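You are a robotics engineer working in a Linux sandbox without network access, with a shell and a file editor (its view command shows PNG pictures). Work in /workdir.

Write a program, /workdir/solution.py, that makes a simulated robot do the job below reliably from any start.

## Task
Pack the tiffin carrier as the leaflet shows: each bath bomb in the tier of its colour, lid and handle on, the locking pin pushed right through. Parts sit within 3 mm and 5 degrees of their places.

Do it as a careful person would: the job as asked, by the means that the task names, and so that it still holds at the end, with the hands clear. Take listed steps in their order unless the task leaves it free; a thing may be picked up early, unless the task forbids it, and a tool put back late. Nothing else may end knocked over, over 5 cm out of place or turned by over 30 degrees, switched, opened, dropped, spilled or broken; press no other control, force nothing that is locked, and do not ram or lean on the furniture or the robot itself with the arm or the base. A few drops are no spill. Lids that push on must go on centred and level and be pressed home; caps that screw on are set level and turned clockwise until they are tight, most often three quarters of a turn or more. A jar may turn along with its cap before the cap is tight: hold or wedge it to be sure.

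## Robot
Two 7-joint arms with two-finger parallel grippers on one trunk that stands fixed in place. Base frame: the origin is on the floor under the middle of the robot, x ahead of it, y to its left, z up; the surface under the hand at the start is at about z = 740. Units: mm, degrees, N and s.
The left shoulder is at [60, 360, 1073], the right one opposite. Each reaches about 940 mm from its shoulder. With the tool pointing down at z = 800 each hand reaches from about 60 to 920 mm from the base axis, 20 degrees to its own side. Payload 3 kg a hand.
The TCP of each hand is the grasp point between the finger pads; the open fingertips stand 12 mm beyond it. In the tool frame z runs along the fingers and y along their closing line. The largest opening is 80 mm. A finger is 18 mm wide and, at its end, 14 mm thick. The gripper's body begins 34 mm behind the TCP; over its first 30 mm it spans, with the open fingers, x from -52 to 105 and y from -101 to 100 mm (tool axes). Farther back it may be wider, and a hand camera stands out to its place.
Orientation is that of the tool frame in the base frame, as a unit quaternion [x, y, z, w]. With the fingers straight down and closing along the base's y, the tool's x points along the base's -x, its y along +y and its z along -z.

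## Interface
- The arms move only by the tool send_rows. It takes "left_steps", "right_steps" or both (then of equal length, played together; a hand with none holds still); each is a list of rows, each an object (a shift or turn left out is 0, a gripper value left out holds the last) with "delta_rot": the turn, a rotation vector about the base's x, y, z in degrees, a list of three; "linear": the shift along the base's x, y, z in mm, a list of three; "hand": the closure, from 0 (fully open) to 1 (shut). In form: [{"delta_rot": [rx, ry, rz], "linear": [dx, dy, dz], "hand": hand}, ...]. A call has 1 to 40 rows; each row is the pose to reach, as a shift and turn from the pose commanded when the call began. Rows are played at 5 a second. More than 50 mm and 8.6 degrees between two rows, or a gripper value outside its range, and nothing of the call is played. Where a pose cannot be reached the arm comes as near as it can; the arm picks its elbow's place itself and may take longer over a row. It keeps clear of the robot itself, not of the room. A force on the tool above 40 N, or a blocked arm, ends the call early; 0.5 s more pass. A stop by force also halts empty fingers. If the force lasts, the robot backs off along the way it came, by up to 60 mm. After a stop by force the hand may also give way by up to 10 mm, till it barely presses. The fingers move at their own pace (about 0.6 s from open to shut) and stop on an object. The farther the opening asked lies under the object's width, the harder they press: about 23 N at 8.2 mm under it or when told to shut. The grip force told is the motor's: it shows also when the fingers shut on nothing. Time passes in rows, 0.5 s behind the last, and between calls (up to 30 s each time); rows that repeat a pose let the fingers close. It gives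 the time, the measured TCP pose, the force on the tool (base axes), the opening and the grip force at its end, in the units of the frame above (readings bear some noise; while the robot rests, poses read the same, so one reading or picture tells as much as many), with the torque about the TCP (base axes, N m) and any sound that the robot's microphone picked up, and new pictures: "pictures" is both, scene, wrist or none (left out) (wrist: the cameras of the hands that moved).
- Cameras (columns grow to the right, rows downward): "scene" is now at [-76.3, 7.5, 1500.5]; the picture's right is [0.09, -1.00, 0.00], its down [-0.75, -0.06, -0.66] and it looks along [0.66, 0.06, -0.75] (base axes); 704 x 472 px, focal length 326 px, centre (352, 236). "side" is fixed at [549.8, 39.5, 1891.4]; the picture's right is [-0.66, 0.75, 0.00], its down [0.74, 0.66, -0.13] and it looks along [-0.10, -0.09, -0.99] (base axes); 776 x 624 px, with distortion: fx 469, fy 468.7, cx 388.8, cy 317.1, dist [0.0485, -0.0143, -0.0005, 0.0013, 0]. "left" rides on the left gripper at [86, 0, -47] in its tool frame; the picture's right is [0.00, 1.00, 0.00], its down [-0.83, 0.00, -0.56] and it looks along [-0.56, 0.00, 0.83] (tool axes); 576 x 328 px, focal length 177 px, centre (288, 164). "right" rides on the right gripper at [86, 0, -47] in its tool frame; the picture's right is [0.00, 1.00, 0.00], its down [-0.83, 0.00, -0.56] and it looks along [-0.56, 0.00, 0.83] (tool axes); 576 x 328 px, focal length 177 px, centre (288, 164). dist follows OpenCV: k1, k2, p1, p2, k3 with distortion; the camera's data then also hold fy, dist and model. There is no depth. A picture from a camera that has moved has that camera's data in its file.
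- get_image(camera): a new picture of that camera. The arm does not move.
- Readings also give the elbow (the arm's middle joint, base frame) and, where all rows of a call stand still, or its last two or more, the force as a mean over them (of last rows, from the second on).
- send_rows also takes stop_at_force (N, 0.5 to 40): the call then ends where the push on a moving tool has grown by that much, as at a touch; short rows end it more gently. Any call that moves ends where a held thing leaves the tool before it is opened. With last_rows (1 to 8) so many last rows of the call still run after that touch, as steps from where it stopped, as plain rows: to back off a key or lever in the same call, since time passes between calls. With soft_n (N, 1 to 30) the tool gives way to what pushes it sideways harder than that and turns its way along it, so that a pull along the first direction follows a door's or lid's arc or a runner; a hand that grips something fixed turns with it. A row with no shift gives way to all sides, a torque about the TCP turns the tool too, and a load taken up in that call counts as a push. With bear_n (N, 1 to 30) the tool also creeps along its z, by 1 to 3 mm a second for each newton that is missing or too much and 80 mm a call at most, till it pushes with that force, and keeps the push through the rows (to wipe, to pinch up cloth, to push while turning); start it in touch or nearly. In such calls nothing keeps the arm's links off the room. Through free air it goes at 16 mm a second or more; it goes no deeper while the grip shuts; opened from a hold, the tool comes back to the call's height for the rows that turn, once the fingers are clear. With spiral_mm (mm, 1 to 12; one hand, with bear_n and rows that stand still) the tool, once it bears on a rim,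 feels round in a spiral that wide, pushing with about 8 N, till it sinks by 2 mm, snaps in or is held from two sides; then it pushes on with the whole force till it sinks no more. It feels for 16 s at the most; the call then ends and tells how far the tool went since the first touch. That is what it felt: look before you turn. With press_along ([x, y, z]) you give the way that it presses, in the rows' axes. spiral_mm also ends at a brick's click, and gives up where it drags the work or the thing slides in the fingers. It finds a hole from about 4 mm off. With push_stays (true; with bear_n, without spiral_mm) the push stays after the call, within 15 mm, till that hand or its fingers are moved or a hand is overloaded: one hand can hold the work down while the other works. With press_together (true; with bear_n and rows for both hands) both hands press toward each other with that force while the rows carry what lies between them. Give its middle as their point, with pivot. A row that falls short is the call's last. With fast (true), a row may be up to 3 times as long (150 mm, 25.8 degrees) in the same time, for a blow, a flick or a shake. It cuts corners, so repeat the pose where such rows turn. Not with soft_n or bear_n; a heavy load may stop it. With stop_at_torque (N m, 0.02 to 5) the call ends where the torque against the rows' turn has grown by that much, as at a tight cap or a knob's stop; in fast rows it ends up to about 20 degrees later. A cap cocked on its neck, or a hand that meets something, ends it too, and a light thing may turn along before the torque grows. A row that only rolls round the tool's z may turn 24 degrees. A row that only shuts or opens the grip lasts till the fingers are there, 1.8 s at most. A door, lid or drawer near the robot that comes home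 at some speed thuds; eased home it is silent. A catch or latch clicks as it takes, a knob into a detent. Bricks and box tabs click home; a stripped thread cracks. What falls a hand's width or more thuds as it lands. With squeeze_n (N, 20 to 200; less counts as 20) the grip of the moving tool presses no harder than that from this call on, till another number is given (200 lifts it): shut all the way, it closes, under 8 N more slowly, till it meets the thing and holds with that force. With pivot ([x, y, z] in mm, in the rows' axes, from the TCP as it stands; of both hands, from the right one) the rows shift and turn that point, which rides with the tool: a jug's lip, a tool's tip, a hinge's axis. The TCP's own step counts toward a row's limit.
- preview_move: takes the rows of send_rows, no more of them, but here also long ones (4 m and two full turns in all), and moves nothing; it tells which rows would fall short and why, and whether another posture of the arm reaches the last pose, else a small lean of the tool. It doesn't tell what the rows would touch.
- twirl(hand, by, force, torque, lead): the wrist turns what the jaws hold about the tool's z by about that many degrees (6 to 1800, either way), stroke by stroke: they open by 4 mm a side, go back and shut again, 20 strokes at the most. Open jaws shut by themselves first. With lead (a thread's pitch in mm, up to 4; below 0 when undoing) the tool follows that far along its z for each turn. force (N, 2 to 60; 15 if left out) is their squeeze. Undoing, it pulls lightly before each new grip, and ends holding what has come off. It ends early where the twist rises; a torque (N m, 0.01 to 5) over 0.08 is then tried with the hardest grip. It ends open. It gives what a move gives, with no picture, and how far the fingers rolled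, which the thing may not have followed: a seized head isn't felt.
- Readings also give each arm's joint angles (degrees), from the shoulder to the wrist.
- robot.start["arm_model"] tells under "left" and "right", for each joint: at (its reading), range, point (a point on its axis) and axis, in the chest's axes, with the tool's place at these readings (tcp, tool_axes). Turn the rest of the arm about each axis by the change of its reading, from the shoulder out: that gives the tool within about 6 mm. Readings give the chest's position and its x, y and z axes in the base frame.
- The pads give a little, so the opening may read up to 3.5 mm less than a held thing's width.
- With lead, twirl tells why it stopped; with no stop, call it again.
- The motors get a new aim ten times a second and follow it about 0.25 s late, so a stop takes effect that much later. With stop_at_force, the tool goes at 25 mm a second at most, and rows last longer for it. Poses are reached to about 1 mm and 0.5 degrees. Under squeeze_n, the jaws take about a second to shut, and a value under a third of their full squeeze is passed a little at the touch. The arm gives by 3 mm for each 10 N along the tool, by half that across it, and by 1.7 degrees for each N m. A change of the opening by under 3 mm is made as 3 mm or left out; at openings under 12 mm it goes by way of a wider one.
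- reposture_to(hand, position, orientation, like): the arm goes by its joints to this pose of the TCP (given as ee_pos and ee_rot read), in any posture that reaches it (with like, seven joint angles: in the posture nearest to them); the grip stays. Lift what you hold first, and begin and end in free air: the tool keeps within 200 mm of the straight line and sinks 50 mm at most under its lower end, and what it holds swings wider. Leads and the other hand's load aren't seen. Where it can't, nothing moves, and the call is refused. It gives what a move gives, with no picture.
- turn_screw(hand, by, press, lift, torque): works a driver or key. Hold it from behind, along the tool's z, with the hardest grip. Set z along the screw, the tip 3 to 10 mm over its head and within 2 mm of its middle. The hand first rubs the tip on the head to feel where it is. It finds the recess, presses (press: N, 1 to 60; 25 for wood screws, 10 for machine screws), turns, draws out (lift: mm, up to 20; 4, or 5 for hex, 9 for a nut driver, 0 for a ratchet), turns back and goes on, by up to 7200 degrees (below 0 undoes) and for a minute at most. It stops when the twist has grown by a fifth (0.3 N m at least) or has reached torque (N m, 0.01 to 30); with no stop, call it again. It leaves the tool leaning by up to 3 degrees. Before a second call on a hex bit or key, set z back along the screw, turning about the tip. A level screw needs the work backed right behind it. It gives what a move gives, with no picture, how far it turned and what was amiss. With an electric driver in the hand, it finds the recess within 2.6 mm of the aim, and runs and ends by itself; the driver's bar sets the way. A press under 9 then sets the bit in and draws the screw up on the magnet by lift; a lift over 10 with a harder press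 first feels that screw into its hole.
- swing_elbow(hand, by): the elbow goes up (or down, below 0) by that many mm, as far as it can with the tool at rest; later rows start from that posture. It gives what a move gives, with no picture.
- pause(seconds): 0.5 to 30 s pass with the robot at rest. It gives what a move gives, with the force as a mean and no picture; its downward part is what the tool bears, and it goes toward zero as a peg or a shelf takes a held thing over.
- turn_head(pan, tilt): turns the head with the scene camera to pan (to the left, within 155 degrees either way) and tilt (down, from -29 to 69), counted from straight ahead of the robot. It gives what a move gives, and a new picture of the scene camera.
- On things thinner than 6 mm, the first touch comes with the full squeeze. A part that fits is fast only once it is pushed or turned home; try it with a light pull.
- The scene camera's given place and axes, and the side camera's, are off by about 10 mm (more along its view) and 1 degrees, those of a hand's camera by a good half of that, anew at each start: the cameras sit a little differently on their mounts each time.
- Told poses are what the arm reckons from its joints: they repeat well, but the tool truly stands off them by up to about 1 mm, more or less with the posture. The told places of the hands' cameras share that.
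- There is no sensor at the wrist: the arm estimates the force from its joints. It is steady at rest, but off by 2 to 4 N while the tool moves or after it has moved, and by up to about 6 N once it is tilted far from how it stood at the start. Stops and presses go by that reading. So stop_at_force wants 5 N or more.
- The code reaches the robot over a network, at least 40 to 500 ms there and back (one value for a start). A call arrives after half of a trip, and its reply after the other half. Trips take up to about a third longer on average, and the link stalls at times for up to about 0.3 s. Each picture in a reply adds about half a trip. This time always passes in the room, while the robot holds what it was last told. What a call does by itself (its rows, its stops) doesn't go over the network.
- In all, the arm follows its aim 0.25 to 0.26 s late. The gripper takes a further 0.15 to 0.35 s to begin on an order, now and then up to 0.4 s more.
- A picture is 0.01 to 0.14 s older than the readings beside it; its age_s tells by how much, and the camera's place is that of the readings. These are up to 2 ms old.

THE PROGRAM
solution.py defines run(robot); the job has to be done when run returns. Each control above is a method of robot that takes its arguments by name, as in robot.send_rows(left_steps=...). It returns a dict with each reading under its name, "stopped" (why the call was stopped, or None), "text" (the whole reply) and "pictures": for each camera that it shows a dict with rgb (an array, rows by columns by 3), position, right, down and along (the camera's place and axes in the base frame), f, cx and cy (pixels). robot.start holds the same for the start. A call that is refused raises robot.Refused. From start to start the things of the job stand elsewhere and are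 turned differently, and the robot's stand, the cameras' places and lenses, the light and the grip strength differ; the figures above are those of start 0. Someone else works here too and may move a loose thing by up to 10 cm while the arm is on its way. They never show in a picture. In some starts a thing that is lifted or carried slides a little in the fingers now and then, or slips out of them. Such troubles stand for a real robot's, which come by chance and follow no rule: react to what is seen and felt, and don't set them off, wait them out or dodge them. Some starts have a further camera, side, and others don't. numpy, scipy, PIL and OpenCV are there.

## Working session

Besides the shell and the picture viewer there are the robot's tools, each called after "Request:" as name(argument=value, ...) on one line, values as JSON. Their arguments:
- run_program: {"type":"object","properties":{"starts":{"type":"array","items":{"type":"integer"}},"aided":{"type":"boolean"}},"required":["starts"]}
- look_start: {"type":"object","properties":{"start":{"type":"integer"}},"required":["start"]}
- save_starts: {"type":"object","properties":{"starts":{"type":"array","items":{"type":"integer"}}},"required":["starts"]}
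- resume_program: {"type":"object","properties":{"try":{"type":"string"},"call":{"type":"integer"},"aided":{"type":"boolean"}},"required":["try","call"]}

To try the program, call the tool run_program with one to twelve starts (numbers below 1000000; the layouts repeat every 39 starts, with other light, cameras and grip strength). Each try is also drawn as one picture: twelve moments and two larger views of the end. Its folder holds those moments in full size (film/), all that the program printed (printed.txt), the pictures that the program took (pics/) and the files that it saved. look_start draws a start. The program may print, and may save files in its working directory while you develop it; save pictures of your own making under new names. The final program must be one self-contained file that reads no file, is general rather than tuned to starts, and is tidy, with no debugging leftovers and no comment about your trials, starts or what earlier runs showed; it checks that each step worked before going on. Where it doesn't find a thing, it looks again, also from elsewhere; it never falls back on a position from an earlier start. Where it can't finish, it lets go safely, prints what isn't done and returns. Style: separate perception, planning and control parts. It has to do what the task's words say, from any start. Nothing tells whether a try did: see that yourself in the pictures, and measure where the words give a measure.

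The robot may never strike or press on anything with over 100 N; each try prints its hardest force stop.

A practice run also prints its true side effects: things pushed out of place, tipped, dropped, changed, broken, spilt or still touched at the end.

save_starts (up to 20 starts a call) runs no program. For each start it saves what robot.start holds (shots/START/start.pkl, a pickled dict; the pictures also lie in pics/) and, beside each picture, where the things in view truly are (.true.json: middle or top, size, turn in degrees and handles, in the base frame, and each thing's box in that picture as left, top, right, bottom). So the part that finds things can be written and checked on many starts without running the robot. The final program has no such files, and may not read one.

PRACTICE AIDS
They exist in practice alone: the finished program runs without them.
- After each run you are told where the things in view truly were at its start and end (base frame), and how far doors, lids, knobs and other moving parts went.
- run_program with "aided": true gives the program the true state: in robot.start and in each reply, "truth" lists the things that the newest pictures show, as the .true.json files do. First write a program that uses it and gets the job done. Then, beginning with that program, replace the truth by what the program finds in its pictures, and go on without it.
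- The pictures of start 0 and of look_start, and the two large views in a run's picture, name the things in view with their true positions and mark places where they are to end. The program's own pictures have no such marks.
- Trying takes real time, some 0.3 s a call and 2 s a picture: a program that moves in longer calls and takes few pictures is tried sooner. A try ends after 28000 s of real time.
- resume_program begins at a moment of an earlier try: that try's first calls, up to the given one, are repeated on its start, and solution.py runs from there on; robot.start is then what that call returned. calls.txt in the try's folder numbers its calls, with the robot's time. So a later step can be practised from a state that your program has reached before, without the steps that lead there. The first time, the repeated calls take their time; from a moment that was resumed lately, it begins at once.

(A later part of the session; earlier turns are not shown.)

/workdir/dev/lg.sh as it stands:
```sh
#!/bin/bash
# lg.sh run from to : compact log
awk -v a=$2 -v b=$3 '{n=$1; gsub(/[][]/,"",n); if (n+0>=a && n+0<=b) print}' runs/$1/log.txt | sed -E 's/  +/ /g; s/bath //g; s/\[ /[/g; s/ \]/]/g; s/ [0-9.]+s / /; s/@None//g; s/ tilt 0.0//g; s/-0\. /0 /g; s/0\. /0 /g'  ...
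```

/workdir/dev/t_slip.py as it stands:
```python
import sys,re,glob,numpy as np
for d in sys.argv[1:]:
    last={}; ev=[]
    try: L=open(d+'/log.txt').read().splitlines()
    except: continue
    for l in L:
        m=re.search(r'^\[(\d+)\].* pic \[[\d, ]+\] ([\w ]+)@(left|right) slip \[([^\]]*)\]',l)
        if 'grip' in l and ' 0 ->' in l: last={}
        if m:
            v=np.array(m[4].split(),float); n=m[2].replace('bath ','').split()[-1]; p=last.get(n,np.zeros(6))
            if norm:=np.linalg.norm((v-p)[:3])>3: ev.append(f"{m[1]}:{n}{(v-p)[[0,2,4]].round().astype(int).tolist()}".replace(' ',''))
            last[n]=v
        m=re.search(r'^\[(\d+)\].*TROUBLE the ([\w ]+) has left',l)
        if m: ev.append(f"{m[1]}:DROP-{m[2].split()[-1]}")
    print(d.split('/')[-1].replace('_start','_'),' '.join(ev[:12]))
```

```bash
cd /workdir && dev/lg.sh 040_start2 356 560 'slide True\|route\| go \|cpu\|elbow\|left \[' 200 | head -110
```

```text
[356] grip right 25.5 -> 25.4 0.1
[358] grip right 0 -> 0.0 16.2
[358] LOSE lid {'name': 'tiffin lid', 'centre': [461.0, 55.0, 895.0], 'size': [88.0, 88.0, 30.0], 'yaw': -79.0, 'tilt': 0, 'foot_top_z': [880.0, 910.0]}
[358] TROUBLE the lid has left the fingers
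[358] ADVANCE lid None [lid]
[364] TROUBLE the left arm didn't get there: it fell short
[364] ADVANCE lid None [lid]
[365] TROUBLE the left arm didn't get there: it fell short
[365] ADVANCE lid None [lid]
[373] STOPPED send_rows stopped in row 4 (left hand): the force on the tool passed its limit at 40 N (the readings
[373] TROUBLE the left arm didn't get there: stopped in row 4 (left hand): the force on the tool passed its limit at 40 N (the readings are from after the stop); the commanded pose is now the measured
[373] ADVANCE lid None [lid]
[387] track [104, 105] lid@frame [-0.3 -1. 139.9] yaw 20.0 tilt 3.1 sup 0.76/57 ERR [-0.7 -0.6 -1.1]
[387] ADVANCE handle None []
[388] grip left 36 -> 36.5 0.0
[395] pic [106] handle [601.8 -62.4 744.] yaw 138.2 tilt 4.9 sup 0.76/130 ERR [-0.8 -0.6 -0.6] -0.8 T5
[397] pic [106, 107] handle [601.8 -62.5 744.] yaw 138.3 tilt 4.9 sup 0.80/267 ERR [-0.8 -0.7 -0.6] -0.7 T5
[399] grip left 0 -> 15.4 23.3
[401] pic [108] handle@left slip [0.3 0.3 -0.4 -0.5 0.1 -0.6] sup 0.82/123 ERR [-0.3 -0.9 -0.3] -0.3 T5
[404] align [0 0 202.7]
[405] pic [109] frame [460.1 53.2 740.] yaw -98.8 sup 0.51/194 ERR [0.1 0.2 -0.2] 0.2
[405] pic [109] handle@left slip [0.6 0 -1.1 -0.5 0.2 -0.4] sup 0.81/101 ERR [-1.3 -0.9 -0.4] 0.0
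[407] pic [110] frame [460.2 53. 740.] yaw -98.9 sup 0.49/188 ERR [0.2 0 -0.2] 0.1
[407] pic [110] handle@left slip [0.5 0.1 -0.9 -0.5 0 -0.4] sup 0.82/97 ERR [-0.7 -0.8 0.] -0.1 T1
[408] align [0 0 190.7]
[409] FIND [111] frame 0.0 ERR [0.1 0 -0.2] -0.0
[409] pic [111] frame [460.1 53. 740.] yaw -99.0 sup 0.43/195 ERR [0.1 0 -0.2] -0.0
[409] pic [111] handle@left slip [0.6 0.3 -0.7 -0.4 0 -0.4] sup 0.82/92 ERR [-0.9 -0.6 -0.1] -0.0 T1
[411] pic [112] handle@left slip [1. 0.1 -0.9 -0.4 0.3 -0.5] sup 0.83/100 ERR [-0.4 -0.4 0.4] 0.1 T1
[411] at [-0.4 0.2 179.9] ERR [0.3 0.1 -0.2] 0.1
[413] pic [113] handle@left slip [0.9 0.1 -1.1 -0.3 0.6 -0.4] sup 0.82/101 ERR [-0.4 -0.3 0.2] -0.0
[413] at [-0.8 0 164.6] ERR [0.4 0.1 -0.2] 0.0
[414] grip left 27.4 -> 27.3 0.1
[416] track [114] handle@frame [-0.8 0.1 163.4] yaw -179.9 tilt 1.1 sup 0.77/111 ERR [-0.7 -0.8 -1.1] 0.0
[416] ADVANCE locking pin None []
[417] grip right 26 -> 25.9 0.0
[423] pic [115] locking pin [530.6 -158.4 746.7] yaw 100.0 tilt 1.5 sup 0.89/105 ERR [1. 0.7 0.4] 0.0 T2
[425] pic [115, 116] locking pin [530.7 -158.5 746.7] yaw 100.1 tilt 1.5 sup 0.91/226 ERR [1. 0.6 0.4] 0.1 T2
[427] grip right 0 -> 13.8 23.0
[429] pic [117] locking pin@right slip [-0.2 0.4 0.4 0.1 0 -0.2] sup 0.93/133 ERR [1.1 1.5 0.6] 0.3 T2
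[429] ADVANCE locking pin right []
[434] align [190.3 0 176.2]
[436] pic [119, 120] frame [461.4 54.3 740.] yaw -99.8 sup 0.73/502 ERR [1.4 1.3 -0.2] -0.8
[436] pic [119, 120] locking pin@right slip [0.4 -0.4 0.1 -0.1 -0.3 0.1] sup 0.84/181 ERR [1.2 1.8 0.9] -0.5 T14
[436] at [191.6 1.3 177.] ERR [1.4 1.4 -0.2] -0.8 locking pin@right slip [0.3 -0.4 0.1 -0.1 -0.4 0.2] ERR [1.1 1.7 0.8] -0.5 T14
[439] pic [121, 122] frame [461.4 54.5 740.] yaw -99.8 sup 0.73/507 ERR [1.4 1.5 -0.2] -0.8
[439] pic [121, 122] locking pin@right slip [0.5 -0.4 0.1 0 -0.7 0.1] sup 0.87/183 ERR [0.8 1.5 -0.1] -0.4 T15
[439] at [191. -0.2 177.2] ERR [1.4 1.6 -0.2] -0.8 locking pin@right slip [0.7 -0.4 0 0 -0.6 0.1] ERR [0.9 1.7 0.1] -0.5 T15
[442] pic [123, 124] frame [461.2 54.4 740.] yaw -99.8 sup 0.72/495 ERR [1.2 1.4 -0.2] -0.8
[442] pic [123, 124] locking pin@right slip [0.5 -0.4 0.3 -0.1 -0.7 0.2] sup 0.87/184 ERR [0.2 1.6 -0.1] -0.0 T15
[442] at [189.7 -0.4 176.2] ERR [1.2 1.4 -0.2] -0.8 locking pin@right slip [0.7 -0.4 0.2 -0.1 -0.6 0.2] ERR [0.3 1.7 0.2] -0.0 T15
[445] pic [125, 126] locking pin@right slip [0.6 -0.3 0.2 -0.2 -1. 0.2] sup 0.54/183 ERR [0.3 1.4 -0.6] 0.0 T15
[445] at [174.7 0.7 175.3] ERR [1.6 1.6 -0.2] -1.0 locking pin@right slip [1.1 -0.3 0 -0.2 -0.9 0.2] ERR [0.5 1.6 0.] 0.0 T15
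[448] pic [127, 128] locking pin@right slip [0.9 -0.5 -0.1 -0.2 -1. 0.2] sup 0.52/164 ERR [0.4 1.1 -0.2] 0.0 T15
[448] at [157.7 0.4 176.5] ERR [1.3 1.5 -0.2] -0.8 locking pin@right slip [1.1 -0.4 -0.3 -0.2 -0.9 0.2] ERR [0.5 1.1 0.1] 0.0 T15
[449] INJECT locking pin ('stroke', 3)
[450] grip right 18.8 -> 18.6 0.1
[452] grip right 0 -> 0.0 18.1
[453] grip right 10.0 -> 10.0 0.1
[455] track [129] locking pin@frame [85.3 2.5 175.7] yaw -176.7 tilt 15.0 sup 0.37/54 ERR [7. 44. 8.4] 3.4 T15
[463] pic [129, 130] frame [461.6 53.4 740.] yaw -99.4 sup 0.62/650 ERR [1.6 0.4 -0.2] -0.4
[463] track [129, 130] locking pin@frame [84.9 0.8 170.3] yaw -177.0 tilt 15.2 sup 0.35/119 ERR [6.1 43. 5.] 3.6 T15
[466] pic [129, 130, 131] frame [461. 53. 740.] yaw -99.3 sup 0.68/1055 ERR [1. 0 -0.2] -0.3
[466] track [129, 130, 131] locking pin@frame [84.3 0.5 168.8] yaw -179.2 tilt 17.1 sup 0.36/189 ERR [7.2 42.5 7.9] 1.6 T15
[473] pic [129, 130, 131, 132] frame [461.6 53.4 740.] yaw -99.0 sup 0.67/1546 ERR [1.6 0.4 -0.2] -0.0
[473] track [129, 130, 131, 132] locking pin@frame [93.9 -0.4 166.4] yaw -179.4 tilt 17.2 sup 0.41/272 ERR [5.8 33.5 5.8] 1.6 T15
[473] ADVANCE locking pin frame []
[474] grip left 26 -> 27.3 0.1
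[482] pic [133] frame [460 53.5 740.] yaw -99.1 sup 0.61/365 ERR [0 0.5 -0.2] -0.1
[484] pic [133, 134] frame [459.9 53.6 740.] yaw -99.0 sup 0.59/760 ERR [-0.1 0.6 -0.2] -0.0
[486] grip left 0 -> 4.3 23.2
[487] grip left 26 -> 26.2 0.1
[488] TROUBLE the fingers missed the locking pin
[488] ADVANCE locking pin frame []
[489] grip left 26 -> 26.2 0.0
[491] pic [135] frame [460.2 53.5 740.] yaw -99.3 sup 0.59/361 ERR [0.2 0.5 -0.2] -0.3
[493] pic [135, 136] frame [460.1 53.3 740.] yaw -99.3 sup 0.59/767 ERR [0.1 0.3 -0.2] -0.3
[495] grip left 0 -> 4.3 23.1
[496] grip left 26 -> 26.2 0.1
[497] TROUBLE the fingers missed the locking pin
[497] ADVANCE locking pin frame []
[498] grip left 26 -> 26.2 0.1
[500] pic [137] frame [460.3 53.8 740.] yaw -99.1 sup 0.56/358 ERR [0.3 0.8 -0.2] -0.1
[502] pic [137, 138] frame [459.9 53.6 740.] yaw -99.1 sup 0.58/750 ERR [-0.1 0.6 -0.2] -0.1
[504] grip left 0 -> 4.1 22.9
[505] grip left 26 -> 26.2 0.1
[506] TROUBLE the fingers missed the locking pin
[506] ADVANCE locking pin frame []
[507] grip left 26 -> 26.2 0.1
[510] pic [139] frame [460.3 53.7 740.] yaw -99.2 sup 0.60/362 ERR [0.3 0.7 -0.2] -0.2
[512] pic [139, 140] frame [459.9 53.7 740.] yaw -99.2 sup 0.61/764 ERR [-0.1 0.7 -0.2] -0.2
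[514] grip left 0 -> 4.1 23.0
[515] grip left 26 -> 26.2 0.0
[516] TROUBLE the fingers missed the locking pin
[516] ADVANCE locking pin frame []
[517] grip left 26 -> 26.2 0.0
[519] pic [141] frame [460.3 53.7 740.] yaw -99.1 sup 0.62/369 ERR [0.3 0.7 -0.2] -0.1
[521] pic [141, 142] frame [460 53.9 740.] yaw -99.2 sup 0.62/792 ERR [0 0.9 -0.2] -0.2
[523] grip left 0 -> 4.3 22.4
[524] grip left 26 -> 26.2 0.1
[525] TROUBLE the fingers missed the locking pin
[525] ADVANCE locking pin frame []
[526] grip left 26 -> 26.2 0.1
[529] pic [143] frame [460.1 53.7 740.] yaw -99.0 sup 0.56/361 ERR [0.1 0.7 -0.2] -0.0
[531] pic [143, 144] frame [460 53.6 740.] yaw -99.0 sup 0.56/752 ERR [0 0.6 -0.2] -0.0
[533] grip left 0 -> 4.3 23.2
[534] grip left 26 -> 26.2 0.0
[535] TROUBLE the fingers missed the locking pin
[535] ADVANCE locking pin frame []
[536] grip left 26 -> 26.2 0.2
```

```bash
cd /workdir && dev/lg.sh 040_start2 358 387 'slide True\|cpu' 230 | head -40; echo; dev/lg.sh 040_start14 108 275 'slide True\|route\| go \|cpu\|elbow\|left \[\|grip\| at ' 170 | head -70
```

```text
[358] grip right 0 -> 0.0 16.2
[358] LOSE lid {'name': 'tiffin lid', 'centre': [461.0, 55.0, 895.0], 'size': [88.0, 88.0, 30.0], 'yaw': -79.0, 'tilt': 0, 'foot_top_z': [880.0, 910.0]}
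[358] TROUBLE the lid has left the fingers
[358] ADVANCE lid None [lid]
[358] route right [460 53. 972.] [400 -430 1330.] [18] 0s
[360] go right [400 -430 1330.] [0.5 0.1] [20 -36 -19 112 -11 103 2] dq 32.0
[360] route left [400 430 1330.] [413. 53. 937.] [413. 53. 892.] [16, 2] 0s
[362] elbow left 17 [40 4.9] [-3 -16 40 146 14 47 26]
[364] TROUBLE the left arm didn't get there: it fell short
[364] ADVANCE lid None [lid]
[364] route left [414. 52. 901.] [414. 52. 921.] [379. 53. 942.] [1, 2] 0s
[365] TROUBLE the left arm didn't get there: it fell short
[365] ADVANCE lid None [lid]
[365] route left [412. 53. 912.] [412. 53. 932.] [390 12. 942.] [1, 4] 0s
[367] go left [390 12. 942.] [0.4 0.2] [-3 0 49 140 0 40 76] dq 49.0
[368] route left [390 12. 942.] [390 12. 962.] [506. 37. 982.] [506. 37. 892.] [1, 29, 3] 2s
[373] STOPPED send_rows stopped in row 4 (left hand): the force on the tool passed its limit at 40 N (the readings
[373] TROUBLE the left arm didn't get there: stopped in row 4 (left hand): the force on the tool passed its limit at 40 N (the readings are from after the stop); the commanded pose is now the measured one
[373] ADVANCE lid None [lid]
[373] route left [508. 37. 901.] [508. 37. 946.] [390 12. 987.] [390 12. 942.] [2, 29, 2] 1s
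[379] go left [390 12. 942.] [0.5 0.2] [2 0 45 140 0 40 76] dq 45.0
[380] route left [390 12. 942.] [390 12. 962.] [538. 25. 962.] [538. 25. 942.] [1, 29, 1] 1s
[384] elbow left 15 [37.8 4.1] [-1 16 38 119 -13 49 -148]
[386] go left [538. 25. 942.] [0.7 0.2] [-1 19 38 119 -16 47 -154] dq 38.0
[387] track [104, 105] lid@frame [-0.3 -1. 139.9] yaw 20.0 tilt 3.1 sup 0.76/57 ERR [-0.7 -0.6 -1.1]
[387] ADVANCE handle None []

[108] pic [31] frame [470.5 -23.7 740.] yaw 113.4 sup 0.82/72 ERR [0.5 0.3 -0.2] 0.4
[108] pic [31] green tier@left slip [-3.1 0.5 5.6 2.5 -0.5 -2.] sup 0.85/144 ERR [0.3 -0.8 -1.2] 0.4 T1
[108] INJECT green tier ('align', 0)
[109] SOUND ['heard: thud']
[111] LOSE green tier {'name': 'green tier', 'centre': [471.0, -25.0, 765.0], 'size': [108.0, 88.0, 38.0], 'yaw': -67.0, 'tilt': 0, 'foot_top_z': [746.0, 784.0]}
[111] TROUBLE the green tier has left the fingers
[111] ADVANCE green tier None [green tier]
[122] track [32, 33] green tier@frame [-0.3 0.7 5.2] yaw 0.6 tilt 0.1 sup 0.87/159 ERR [-1. 0.8 -0.8] 1.0
[129] in_tier 34 green tier True [-3. 0.] ERR [-4. 0.7 -1.6]
[134] pic [34, 35] frame [470.2 -23.4 740.] yaw 113.4 sup 0.84/506 ERR [-0.8 0.6 -0.2] 0.4
[134] in_tier 35 green tier True [-4. -1.] ERR [-0.7 -0.2 -1.6]
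[142] pic [34, 35, 36] frame [469.3 -23.2 740.] yaw 113.3 sup 0.80/748 ERR [-1.7 0.8 -0.2] 0.3
[142] in_tier 36 green tier True [-3.5 0.] ERR [-2.8 0.1 -1.6]
[142] ADVANCE green bomb green tier []
[148] pic [37] frame [470.5 -23.8 740.] yaw 111.9 sup 0.86/237 ERR [-0.5 0.2 -0.2] -1.1
[150] pic [37, 38] frame [471. -23.6 740.] yaw 111.3 sup 0.84/465 ERR [0 0.4 -0.2] -1.7
[154] pic [39] green tier@right slip [0.4 0 1.4 -0.1 0.3 -0.9] sup 0.83/150 ERR [0.1 0.9 -2.3] -0.2
[154] ADVANCE green bomb green tier []
[161] align [340 -140 775.]
[162] pic [40] green tier@right slip [0.9 -0.2 1.5 0 0.2 -1.] sup 0.85/155 ERR [0 -1. -1.3] -0.7 T1
[164] pic [41] green tier@right slip [1. 0 1. -0.7 -0.1 -1.1] sup 0.86/155 ERR [-0.1 -0.4 -1.4] -0.6 T1
[167] pic [42] green tier [339.2 -138.8 740.] yaw 0.6 sup 0.89/143 ERR [-0.8 0.2 0.] -0.4
[168] in_tier 43 green tier True [-4.5 -1.] ERR [-1.3 0.2 -0.8]
[175] pic [43, 44] green tier [339.9 -140.2 740.] yaw 0.3 sup 0.85/290 ERR [-0.1 -1.2 0.] -0.7
[175] in_tier 44 green tier True [-4. -1.] ERR [-0.1 -1.2 -0.8]
[180] reposture right [-11.1 -32.8 -0.2 111.8 -0.2 101.1 -11.5]
[184] pic [43, 44, 45] green tier [339.9 -138.4 740.] yaw 0.7 sup 0.84/436 ERR [-0.1 0.6 0.] -0.3
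[184] in_tier 45 green tier True [-4. -1.] ERR [-0.1 0.5 -0.8]
[191] pic [43, 44, 45, 46] green tier [340 -139.1 740.] yaw 0.7 sup 0.81/583 ERR [0 -0.1 0.] -0.3
[191] in_tier 46 green tier True [-4. -1.] ERR [0.1 -0.2 -0.8]
[191] ADVANCE green bomb green tier []
[200] pic [47] green tier [340.9 -139.3 740.] yaw 0.2 sup 0.78/144 ERR [0.9 -0.3 0.] -0.8
[200] in_tier 47 green tier True [-4.5 -1.] ERR [0.4 -0.3 -0.8]
[202] pic [47, 48] green tier [340.6 -139.2 740.] yaw 0.5 sup 0.75/282 ERR [0.6 -0.2 0.] -0.5
[208] pic [49] green bomb@left slip [-0.1 0.3 -1. -0.2 -1.7 -0.] sup 0.82/23 ERR [0.4 0 0.1]
[211] align [340 40 775.]
[212] pic [50] green bomb@left slip [-0.2 0.1 -1.5 0.1 -0.8 -0.] sup 0.88/61 ERR [0.4 0.4 0.2] T1
[214] pic [51] green bomb@left slip [-0.3 0.4 -1.4 1.1 -0.6 0.] sup 0.83/59 ERR [0.5 -0.4 0.1] T1
[217] pic [52] green bomb [340.2 40.1 740.] yaw -0.0 sup 0.91/61 ERR [0.2 0.1 -0.8]
[217] ADVANCE green bomb None []
[223] pic [53] green bomb [340 40.1 740.] yaw 0.2 sup 0.93/63 ERR [0 0.1 -0.8]
[225] pic [53, 54] green bomb [340.2 40.1 740.] yaw 0.8 sup 0.96/134 ERR [0.2 0.1 -0.8]
[229] pic [55] green bomb@left slip [0.2 0.2 0.6 -0.3 0.1 -0.] sup 0.86/58 ERR [-0.3 -0.6 -0.8]
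[234] align [0 0 58.]
[235] pic [56] green tier [341.1 -140.2 740.] yaw 0.1 sup 0.83/117 ERR [0.1 -0.2 0.] 0.1
[237] pic [57] green tier [341.1 -140.1 740.] yaw 0.0 sup 0.79/118 ERR [0.1 -0.1 0.] 0.0
[246] in_tier 59 green tier True [0.5 0.] ERR [0.5 0.4 -0.8]
[246] ADVANCE green tier None []
[252] pic [60] green tier [339.3 -139.2 740.] yaw 0.5 sup 0.91/146 ERR [-1.7 0.8 0.] -0.5
[252] in_tier 60 green tier True [0.5 0.] ERR [-1.2 0.8 -0.8]
[254] pic [60, 61] green tier [339.2 -139.2 740.] yaw 0.4 sup 0.87/291 ERR [-1.8 0.8 0.] -0.6
[258] pic [62] green tier@right slip [-0.6 0 1.1 0.1 -0.6 0.5] sup 0.85/158 ERR [-0.3 -0.1 -1.4] -0.1
[258] ADVANCE green tier right []
[260] STOPPED send_rows stopped in row 13 (right hand): the held thing left the tool; the commanded pose is now th
[260] SOUND ['heard: thud']
[260] LOSE green tier {'name': 'green tier', 'centre': [553.0, -3.0, 766.0], 'size': [108.0, 88.0, 38.0], 'yaw': -38.0, 'tilt': 11, 'foot_top_z': [734.0, 797.0]}
[260] TROUBLE the green tier has left the fingers
[260] ADVANCE green tier None [green tier]
[261] SOUND ['heard: crash']
[266] track [63, 64] green tier@frame [0 0 88.] yaw 0.0 sup 0.08/154 ERR [-82. -20.6 81.] -30.7 T11
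[266] FIND [63, 64] green tier 0.7111111111111111 ERR [2.5 4.4 -7.] 5.3 T11
[270] track [63, 64, 65] green tier@frame [0 0 50.6] yaw 0.0 sup 0.06/238 ERR [-82. -20.6 43.6] -30.7 T11
[270] FIND [63, 64, 65] green tier 0.5964912280701754 ERR [-2.7 2.5 -7.] -0.5 T11
[270] FALLEN [63, 64, 65] green tier [552.9 -5.2 746.1] yaw -37.4 tilt 10.4 0.89 ERR [-0.5 1.2 -1.2] 0.6 T11 8s
[270] ADVANCE green tier None []
[274] pic [66] green tier [552.5 -5.8 746.2] yaw -37.3 tilt 10.8 sup 0.77/136 ERR [-0.8 0.8 -1.1] 0.7 T11
[274] in_tier 66 green tier False [0.5 0.] ERR [8660.6 2454.1 60763.2] T90
[274] LOSE green bomb {'name': 'green bomb', 'centre': [-8108.0, -2457.0, -60000.0], 'size': [49.0, 49.0, 22.0], 'yaw': -50.0, 'tilt': 90, 'foot_top_z': [-60031.0, -59969
[274] TROUBLE the green bomb isn't in its tier
[274] ADVANCE green bomb None [green bomb]
```

```bash
cd /workdir && python dev/t_slip.py runs/027_* runs/028_* runs/030_* runs/031_* runs/036_* runs/037_* runs/040_* | awk 'NF>1' | cut -c1-260; dev/lg.sh 040_start14 256 261 zzz 200; grep -n "" runs/040_start14/calls.txt | sed -n '256,262p' | cut -c1-300
```

```text
027_1 144:tier[0,3,-1]
027_2 173:tier[1,3,-1]
027_4 179:DROP-bomb 237:tier[1,3,0] 299:bomb[1,6,2] 322:bomb[1,4,0] 372:lid[0,4,0]
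027_6 193:bomb[1,5,3] 211:DROP-bomb
027_7 217:DROP-tier 233:tier[0,4,0] 271:DROP-bomb
028_11 101:DROP-bomb
028_24 121:bomb[11,3,-17]
028_37 177:DROP-bomb 246:tier[0,11,0] 407:tier[0,13,0]
028_7 154:tier[1,3,0]
030_13 392:pin[-8,9,2] 401:pin[0,-4,2]
030_37 433:DROP-tier
030_8 85:DROP-tier 443:DROP-handle 512:DROP-pin
031_11 112:bomb[-6,11,-2] 208:DROP-bomb 313:DROP-tier 477:DROP-bomb 668:DROP-pin 709:pin[-1,3,0]
031_15 232:DROP-bomb 310:bomb[-1,4,-3] 365:lid[1,4,0] 448:pin[-2,2,0]
031_17 202:tier[-2,5,0] 253:tier[-2,4,0] 289:DROP-bomb 345:DROP-bomb 394:DROP-bomb 665:DROP-pin
031_18 114:DROP-bomb
031_21 225:tier[0,4,-2] 302:DROP-bomb 397:tier[2,4,0] 479:pin[-1,4,0]
031_23 153:tier[1,11,0] 158:tier[0,-5,-1] 168:tier[1,4,-1] 229:DROP-bomb
036_17 167:DROP-tier
037_43 283:tier[-1,3,0] 292:tier[1,4,-2]
037_50 142:tier[0,3,-1] 432:lid[7,-5,19] 444:lid[-3,2,-4] 453:lid[-3,0,1]
037_57 308:bomb[-2,7,2] 399:lid[3,-1,-3]
037_62 151:bomb[-2,7,2]
037_71 462:pin[3,0,-14] 623:pin[-4,5,0] 625:pin[-7,12,0]
037_75 85:bomb[-3,8,-1] 176:tier[-1,3,-1]
040_1 94:DROP-tier 432:DROP-lid
040_12 132:DROP-bomb 320:DROP-tier 435:DROP-handle 543:DROP-pin
040_13 105:DROP-tier
040_14 106:tier[-2,4,0] 111:DROP-tier 260:DROP-tier
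040_2 106:DROP-tier 224:DROP-bomb 358:DROP-lid
040_9 132:DROP-bomb 290:DROP-tier
[256] grip right 0 -> 3.1 40.7
[258] pic [62] green tier@right slip [-0.6 0 1.1 0.1 -0.6 0.5] sup 0.85/158 ERR [-0.3 -0.1 -1.4] -0.1
[258] cpu 1s
[258] ADVANCE green tier right []
[258] route right [339. -97. 818.] [339. -97. 968.] [432. -40 1006.] [432. -40 986.] [5, 14, 1] 4s
[260] STOPPED send_rows stopped in row 13 (right hand): the held thing left the tool; the commanded pose is now th
[260] SOUND ['heard: thud']
[260] LOSE green tier {'name': 'green tier', 'centre': [553.0, -3.0, 766.0], 'size': [108.0, 88.0, 38.0], 'yaw': -38.0, 'tilt': 11, 'foot_top_z': [734.0, 797.0]}
[260] TROUBLE the green tier has left the fingers
[260] ADVANCE green tier None [green tier]
[260] route right [421. -47. 1001.] [414. -41. 937.] [414. -41. 892.] [13, 2] 0s
[261] SOUND ['heard: crash']
256:256 468.3 s send_rows
257:257 469.5 s send_rows
258:258 469.6 s get_image
259:259 476.0 s send_rows
260:260 479.0 s send_rows
261:261 482.6 s send_rows
262:262 483.8 s send_rows
```

```bash
cd /workdir && F='slide True\|route\| go \|cpu\|elbow\|left \[\|grip\| at \|reposture'; dev/lg.sh 040_start12 130 260 "$F" 150 | head -64; echo ...; dev/lg.sh 040_start12 318 345 "$F" 150;  echo ...; dev/lg.sh 040_start12 432 470 'slide True\|cpu' 200
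```

```text
[132] LOSE yellow bomb {'name': 'yellow bomb', 'centre': [334.0, 48.0, 758.0], 'size': [49.0, 49.0, 22.0], 'yaw': 12.0, 'tilt': 180, 'foot_top_z': [74
[132] TROUBLE the yellow bomb has left the fingers
[132] ADVANCE yellow bomb None [yellow bomb]
[134] in_tier 40 yellow tier True [-1. -10.5] ERR [1. 0.4 -0.8] T180
[134] ADVANCE yellow bomb yellow tier []
[138] pic [41] yellow tier [343.7 54.8 740.] yaw -45.3 sup 0.85/135 ERR [0.7 -0.2 0.] -0.3
[138] in_tier 41 yellow tier True [-1.5 -12.] ERR [0.1 -0.6 -0.8] T180
[140] pic [41, 42] yellow tier [343.5 55. 740.] yaw -45.4 sup 0.87/258 ERR [0.5 0 0.] -0.4
[146] pic [43] yellow bomb@left slip [0 -0.2 -2.2 -0.2 0.5 0.] sup 0.83/24 ERR [0.2 1.1 1.7] T180
[148] align [460 60 775.]
[149] pic [44] yellow bomb@left slip [-0.4 0.7 -2.1 0.1 0.5 -0.1] sup 0.86/53 ERR [0 0.9 0.8] T180
[150] STOPPED send_rows stopped in row 9 (left hand): the force on the tool changed by as much as was asked; the c
[150] slide False miss [-0.6 0.2 -1.9 0 0.1 0.] F [1.2 -1.2 3.3]
[151] pic [45] yellow bomb@left slip [-0.7 0.4 -2.7 -0.1 0.5 -0.1] sup 0.85/56 ERR [0.4 0.2 1.6] T180
[154] pic [46] yellow bomb [461.4 56.4 740.] yaw 20.1 sup 0.71/57 ERR [0.4 -2.6 -0.8] T180
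[154] ADVANCE yellow bomb None []
[157] pic [47] yellow bomb [463.6 57.1 740.] yaw 20.1 sup 0.67/62 ERR [2.6 -1.9 -0.8] T180
[159] pic [47, 48] yellow bomb [463.7 57.3 740.] yaw 19.6 sup 0.67/133 ERR [2.7 -1.7 -0.8] T180
[163] pic [49] yellow bomb@left slip [0.3 1. -0.2 0.3 -0.3 -0.1] sup 0.84/53 ERR [2.2 -0.6 -0.3] T180
[165] align [0 0 58.]
[166] pic [50] yellow tier [343.5 54.8 740.] yaw -45.3 sup 0.86/92 ERR [0.5 -0.2 0.] -0.3
[173] in_tier 52 yellow tier True [-2.5 1.5] ERR [0.9 0.2 -0.8] T180
[175] pic [52, 53] yellow tier [342.6 54.2 740.] yaw -45.6 sup 0.91/239 ERR [-0.4 0.2 0.] 0.4
[175] in_tier 53 yellow tier True [-2.5 2.5] ERR [1.7 0.8 -0.8] T180
[177] pic [52, 53, 54] yellow tier [342.7 54.5 740.] yaw -45.7 sup 0.92/345 ERR [-0.3 0.5 0.] 0.3
[177] in_tier 54 yellow tier True [-2. 0.5] ERR [0.7 -0.7 -0.8] T180
[177] ADVANCE yellow tier None []
[180] pic [55] yellow tier [342.6 54.5 740.] yaw -45.5 sup 0.94/108 ERR [-0.4 0.5 0.] 0.5
[180] in_tier 55 yellow tier True [-2.5 1.5] ERR [1. 0.3 -0.8] T180
[180] TROUBLE the yellow tier has moved
[180] ADVANCE yellow bomb yellow tier []
[183] pic [56] yellow tier [342.8 54.8 740.] yaw -45.6 sup 0.89/125 ERR [-0.2 0.8 0.] 0.4
[183] in_tier 56 yellow tier True [-2.5 1.] ERR [0.8 0.3 -0.8] T180
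[183] TROUBLE the yellow bomb has moved
[183] ADVANCE yellow tier None []
[186] pic [57] yellow tier [342.8 54.3 740.] yaw -45.5 sup 0.92/111 ERR [-0.2 0.3 0.] 0.5
[186] in_tier 57 yellow tier True [-2.5 2.] ERR [1.5 0.4 -0.8] T180
[186] TROUBLE the yellow tier has moved
[186] ADVANCE yellow bomb yellow tier []
[192] pic [58] yellow tier [342.9 53.2 740.] yaw -45.4 sup 0.85/135 ERR [-0.1 -0.8 0.] 0.6
[192] in_tier 58 yellow tier True [-4. 2.] ERR [0.5 0.5 -0.8] T180
[194] pic [58, 59] yellow tier [342.8 53.1 740.] yaw -45.4 sup 0.80/266 ERR [-0.2 -0.9 0.] 0.6
[200] pic [60] yellow bomb@right slip [0 -0.1 -1.3 0.1 0.7 0.] sup 0.83/25 ERR [-0.1 0.4 0.2] T180
[200] ADVANCE yellow bomb right []
[207] align [460 60 775.]
[208] pic [61] yellow bomb@right slip [-0.2 0.1 -1.8 0.6 0.3 0.] sup 0.89/65 ERR [0.6 0.3 0.1] T179
[210] pic [62] yellow bomb@right slip [-0.6 0 -2.1 0.2 1.2 0.] sup 0.77/55 ERR [0.3 -0.4 1.] T180
[213] pic [63] yellow bomb [461.7 59. 740.] yaw -159.9 sup 0.63/63 ERR [1.7 -1. -0.8] T180
[213] ADVANCE yellow bomb None []
[221] pic [64] yellow bomb [462.5 58.6 740.] yaw -159.9 sup 0.70/62 ERR [2.5 -1.4 -0.8] T180
[223] pic [64, 65] yellow bomb [462.3 58.2 740.] yaw -159.6 sup 0.69/133 ERR [2.3 -1.8 -0.8] T180
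[227] pic [66] yellow bomb@left slip [0.4 0.7 -0.2 0.7 -0.7 -0.] sup 0.88/55 ERR [1.9 -1.1 -0.5] T180
[230] align [0 0 58.]
[231] pic [67] yellow tier [341.2 54.2 740.] yaw -45.4 sup 0.85/97 ERR [0.2 0.2 0.] 0.6
[233] pic [68] yellow tier [341.4 54.3 740.] yaw -45.4 sup 0.80/96 ERR [0.4 0.3 0.] 0.6
[239] TROUBLE the yellow bomb stayed in the fingers
[241] align [0 0 58.]
[242] pic [70] yellow tier [340.8 52.7 740.] yaw -45.1 sup 0.85/94 ERR [-0.2 0.7 0.] -0.1
[244] pic [71] yellow tier [341.3 52.6 740.] yaw -45.0 sup 0.81/95 ERR [0.3 0.6 0.] -0.0
[246] pic [72] yellow tier [341.1 52.6 740.] yaw -45.0 sup 0.80/96 ERR [0.1 0.6 0.] -0.0
[253] in_tier 74 yellow tier True [-1.5 -0.5] ERR [0.6 0 -0.8] T180
[253] ADVANCE yellow tier None []
[256] pic [75] yellow tier [341.2 53.2 740.] yaw -44.9 sup 0.93/108 ERR [0.2 0.2 0.] 0.1
[256] in_tier 75 yellow tier True [-1. -0.5] ERR [1.2 -0.5 -0.8] T180
...
[318] SOUND ['heard: thud']
[320] LOSE pink tier {'name': 'pink tier', 'centre': [551.0, -10.0, 833.0], 'size': [108.0, 88.0, 38.0], 'yaw': 7.0, 'tilt': 0, 'foot_top_z': [814.0, 
[320] TROUBLE the pink tier has left the fingers
[320] ADVANCE pink tier None [pink tier]
[331] track [96, 97] pink tier@frame [0.3 -0.1 73.2] yaw -179.9 tilt 0.4 sup 0.61/158 ERR [-0.4 0.2 -0.8] -0.4
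[332] in_tier 98 pink tier True [1. 0.] ERR [-0.5 0.7 -1.6]
[332] ADVANCE blue bomb None []
[337] pic [99] blue bomb [408.9 -110.7 740.] yaw 76.2 sup 0.85/66 ERR [0.9 -0.7 -0.8]
[339] pic [99, 100] blue bomb [408.8 -110.9 740.] yaw 75.5 sup 0.87/141 ERR [0.8 -0.9 -0.8]
[343] pic [101] blue bomb@right slip [-0.3 -0.3 0.5 0 -0.8 0.] sup 0.78/64 ERR [0 -0.9 -1.2]
[343] ADVANCE blue bomb right []
...
[432] pic [128] frame [549.2 -10.1 740.] yaw 7.1 sup 0.56/197 ERR [-0.8 -0.1 -0.1] 0.1
[432] pic [128] handle@right slip [0.9 -0.3 0.1 -0.1 0 -0.1] sup 0.77/106 ERR [-0.3 -0.5 -1.] 0.3
[432] left [-0.5 0.4 0.2 0.1 0 -0.3]
[432] INJECT handle ('align', 0)
[433] grip right 20.2 -> 20.0 0.1
[435] grip right 0 -> 0.0 32.1
[435] LOSE handle {'name': 'tiffin handle', 'centre': [551.0, -10.0, 942.0], 'size': [106.0, 21.0, 76.0], 'yaw': 7.0, 'tilt': 1, 'foot_top_z': [904.0, 980.0]}
[435] TROUBLE the handle has left the fingers
[435] ADVANCE handle None [handle]
[435] route right [551. -10 1007.] [468. -11. 962.] [468. -11. 942.] [3, 1] 0s
[436] STOPPED send_rows stopped in row 4 (right hand): the force on the tool passed its limit at 46 N (the reading
[436] TROUBLE the right arm didn't get there: stopped in row 4 (right hand): the force on the tool passed its limit at 46 N (the readings are from after the stop); the commanded pose is now the measur
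[436] ADVANCE handle None [handle]
[436] route right [495. -8. 992.] [479. -51. 962.] [479. -51. 942.] [4, 1] 0s
[439] go right [479. -51. 942.] [0.3 0.5] [16 6 20 132 -4 42 9] dq 20.0
[440] TRUEMOVE frame [550 -10 834. 7. 0.] -> [555. -10 834. 7. 0.] tool [479. -51.7 941.9]
[440] route right [479. -52. 942.] [479. -52. 962.] [558. -58. 937.] [558. -58. 892.] [1, 9, 2] 0s
[443] STOPPED send_rows stopped in row 3 (right hand): the force on the tool passed its limit at 43 N (the reading
[443] TROUBLE the right arm didn't get there: stopped in row 3 (right hand): the force on the tool passed its limit at 43 N (the readings are from after the stop); the commanded pose is now the measur
[443] ADVANCE handle None [handle]
[443] route right [561. -55. 934.] [479. -51. 987.] [479. -51. 942.] [10, 2] 0s
[446] go right [479. -51. 942.] [0.3 0.4] [16 6 20 132 -4 42 9] dq 20.0
[447] route right [479. -51. 942.] [479. -51. 962.] [564. -91. 942.] [1, 9] 0s
[449] go right [564. -91. 942.] [0.5 0.5] [7 14 22 121 -8 46 -67] dq 22.0
[450] track [130, 131] handle@frame [0 0 164.5] yaw 0.0 sup 0.03/32 ERR [-5.8 -0.1 0.] 0.1 T1
[450] FIND [130, 131] handle 0.0 ERR [-5.2 -0.6 -164.5] 0.3 T1
[450] route right [564. -91. 941.] [564. -91. 961.] [627. 17. 962.] [627. 17. 942.] [1, 13, 1] 1s
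[454] elbow right 13 [22. 4.8] [15 32 22 94 -14 56 -158]
[457] go right [627. 17. 942.] [2.6 0.4] [15 33 22 94 -14 56 -158] dq 22.0
[458] TRUEMOVE frame [555. -10 834. 7. 0.] -> [574. -3. 834. 37. 0.] tool [627.4 17.4 944.2]
[458] TRUEMOVE handle [555. -10 942. 7. 1.] -> [573. -2. 942. 37. 1.] tool [627.4 17.4 944.2]
[458] track [130, 131, 132] handle@frame [0 0 164.5] yaw 0.0 sup 0.03/32 ERR [-23.8 -8.1 0.] -29.9 T1
[458] FIND [130, 131, 132] handle 0.0 ERR [-23.2 -8.6 -164.5] -29.7 T1
[458] FALLEN [130, 131, 132] handle [549.8 -10.6 740.] yaw 7.3 0.0 ERR [-23.2 -8.6 -164.5] -29.7 T1 7s
[458] route right [627. 17. 944.] [627. 17. 964.] [400 -430 1330.] [1, 26] 1s
[459] TROUBLE the right arm didn't get there: it fell short
[459] ADVANCE handle None [handle]
[459] route right [625. 18. 956.] [625. 18. 976.] [479. -51. 962.] [479. -51. 942.] [1, 22, 1] 1s
[463] go right [479. -51. 942.] [0.8 0.4] [28 6 8 132 -1 42 7] dq 9.0
[464] TRUEMOVE frame [574. -3. 834. 37. 0.] -> [550 -12. 834. 6. 0.] tool [478.9 -52.1 941.3]
[464] TRUEMOVE handle [573. -2. 942. 37. 1.] -> [549. -10 942. 6. 5.] tool [478.9 -52.1 941.3]
[464] route right [479. -52. 941.] [564. -91. 942.] [9] 0s
[465] go right [564. -91. 942.] [0.5 0.5] [21 13 8 122 -3 45 -70] dq 8.0
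[466] track [133, 134] handle@frame [-0.1 -0.6 172.] yaw 0.5 tilt 1.0 sup 0.59/22 ERR [-0.5 -0.6 7.5] 1.5 T5
[466] FIND [133, 134] handle 0.0 ERR [0.8 -0.6 -164.5] 1.3 T5
[466] route right [564. -92. 942.] [564. -92. 962.] [627. 17. 962.] [627. 17. 942.] [1, 13, 1] 0s
[469] go right [627. 17. 942.] [0.8 0.2] [15 32 22 95 -14 56 -158] dq 22.0
[470] track [133, 134, 135] handle@frame [-0.1 -0.6 172.] yaw 0.4 tilt 1.0 sup 0.59/22 ERR [-0.5 -0.6 7.5] 1.5 T5
[470] FIND [133, 134, 135] handle 0.0 ERR [0.8 -0.6 -164.5] 1.3 T5
[470] FALLEN [133, 134, 135] handle [549.8 -10.6 740.] yaw 7.3 0.0 ERR [0.8 -0.6 -164.5] 1.3 T5 7s
[470] route right [626. 17. 942.] [626. 17. 962.] [400 -430 1330.] [1, 26] 1s
```

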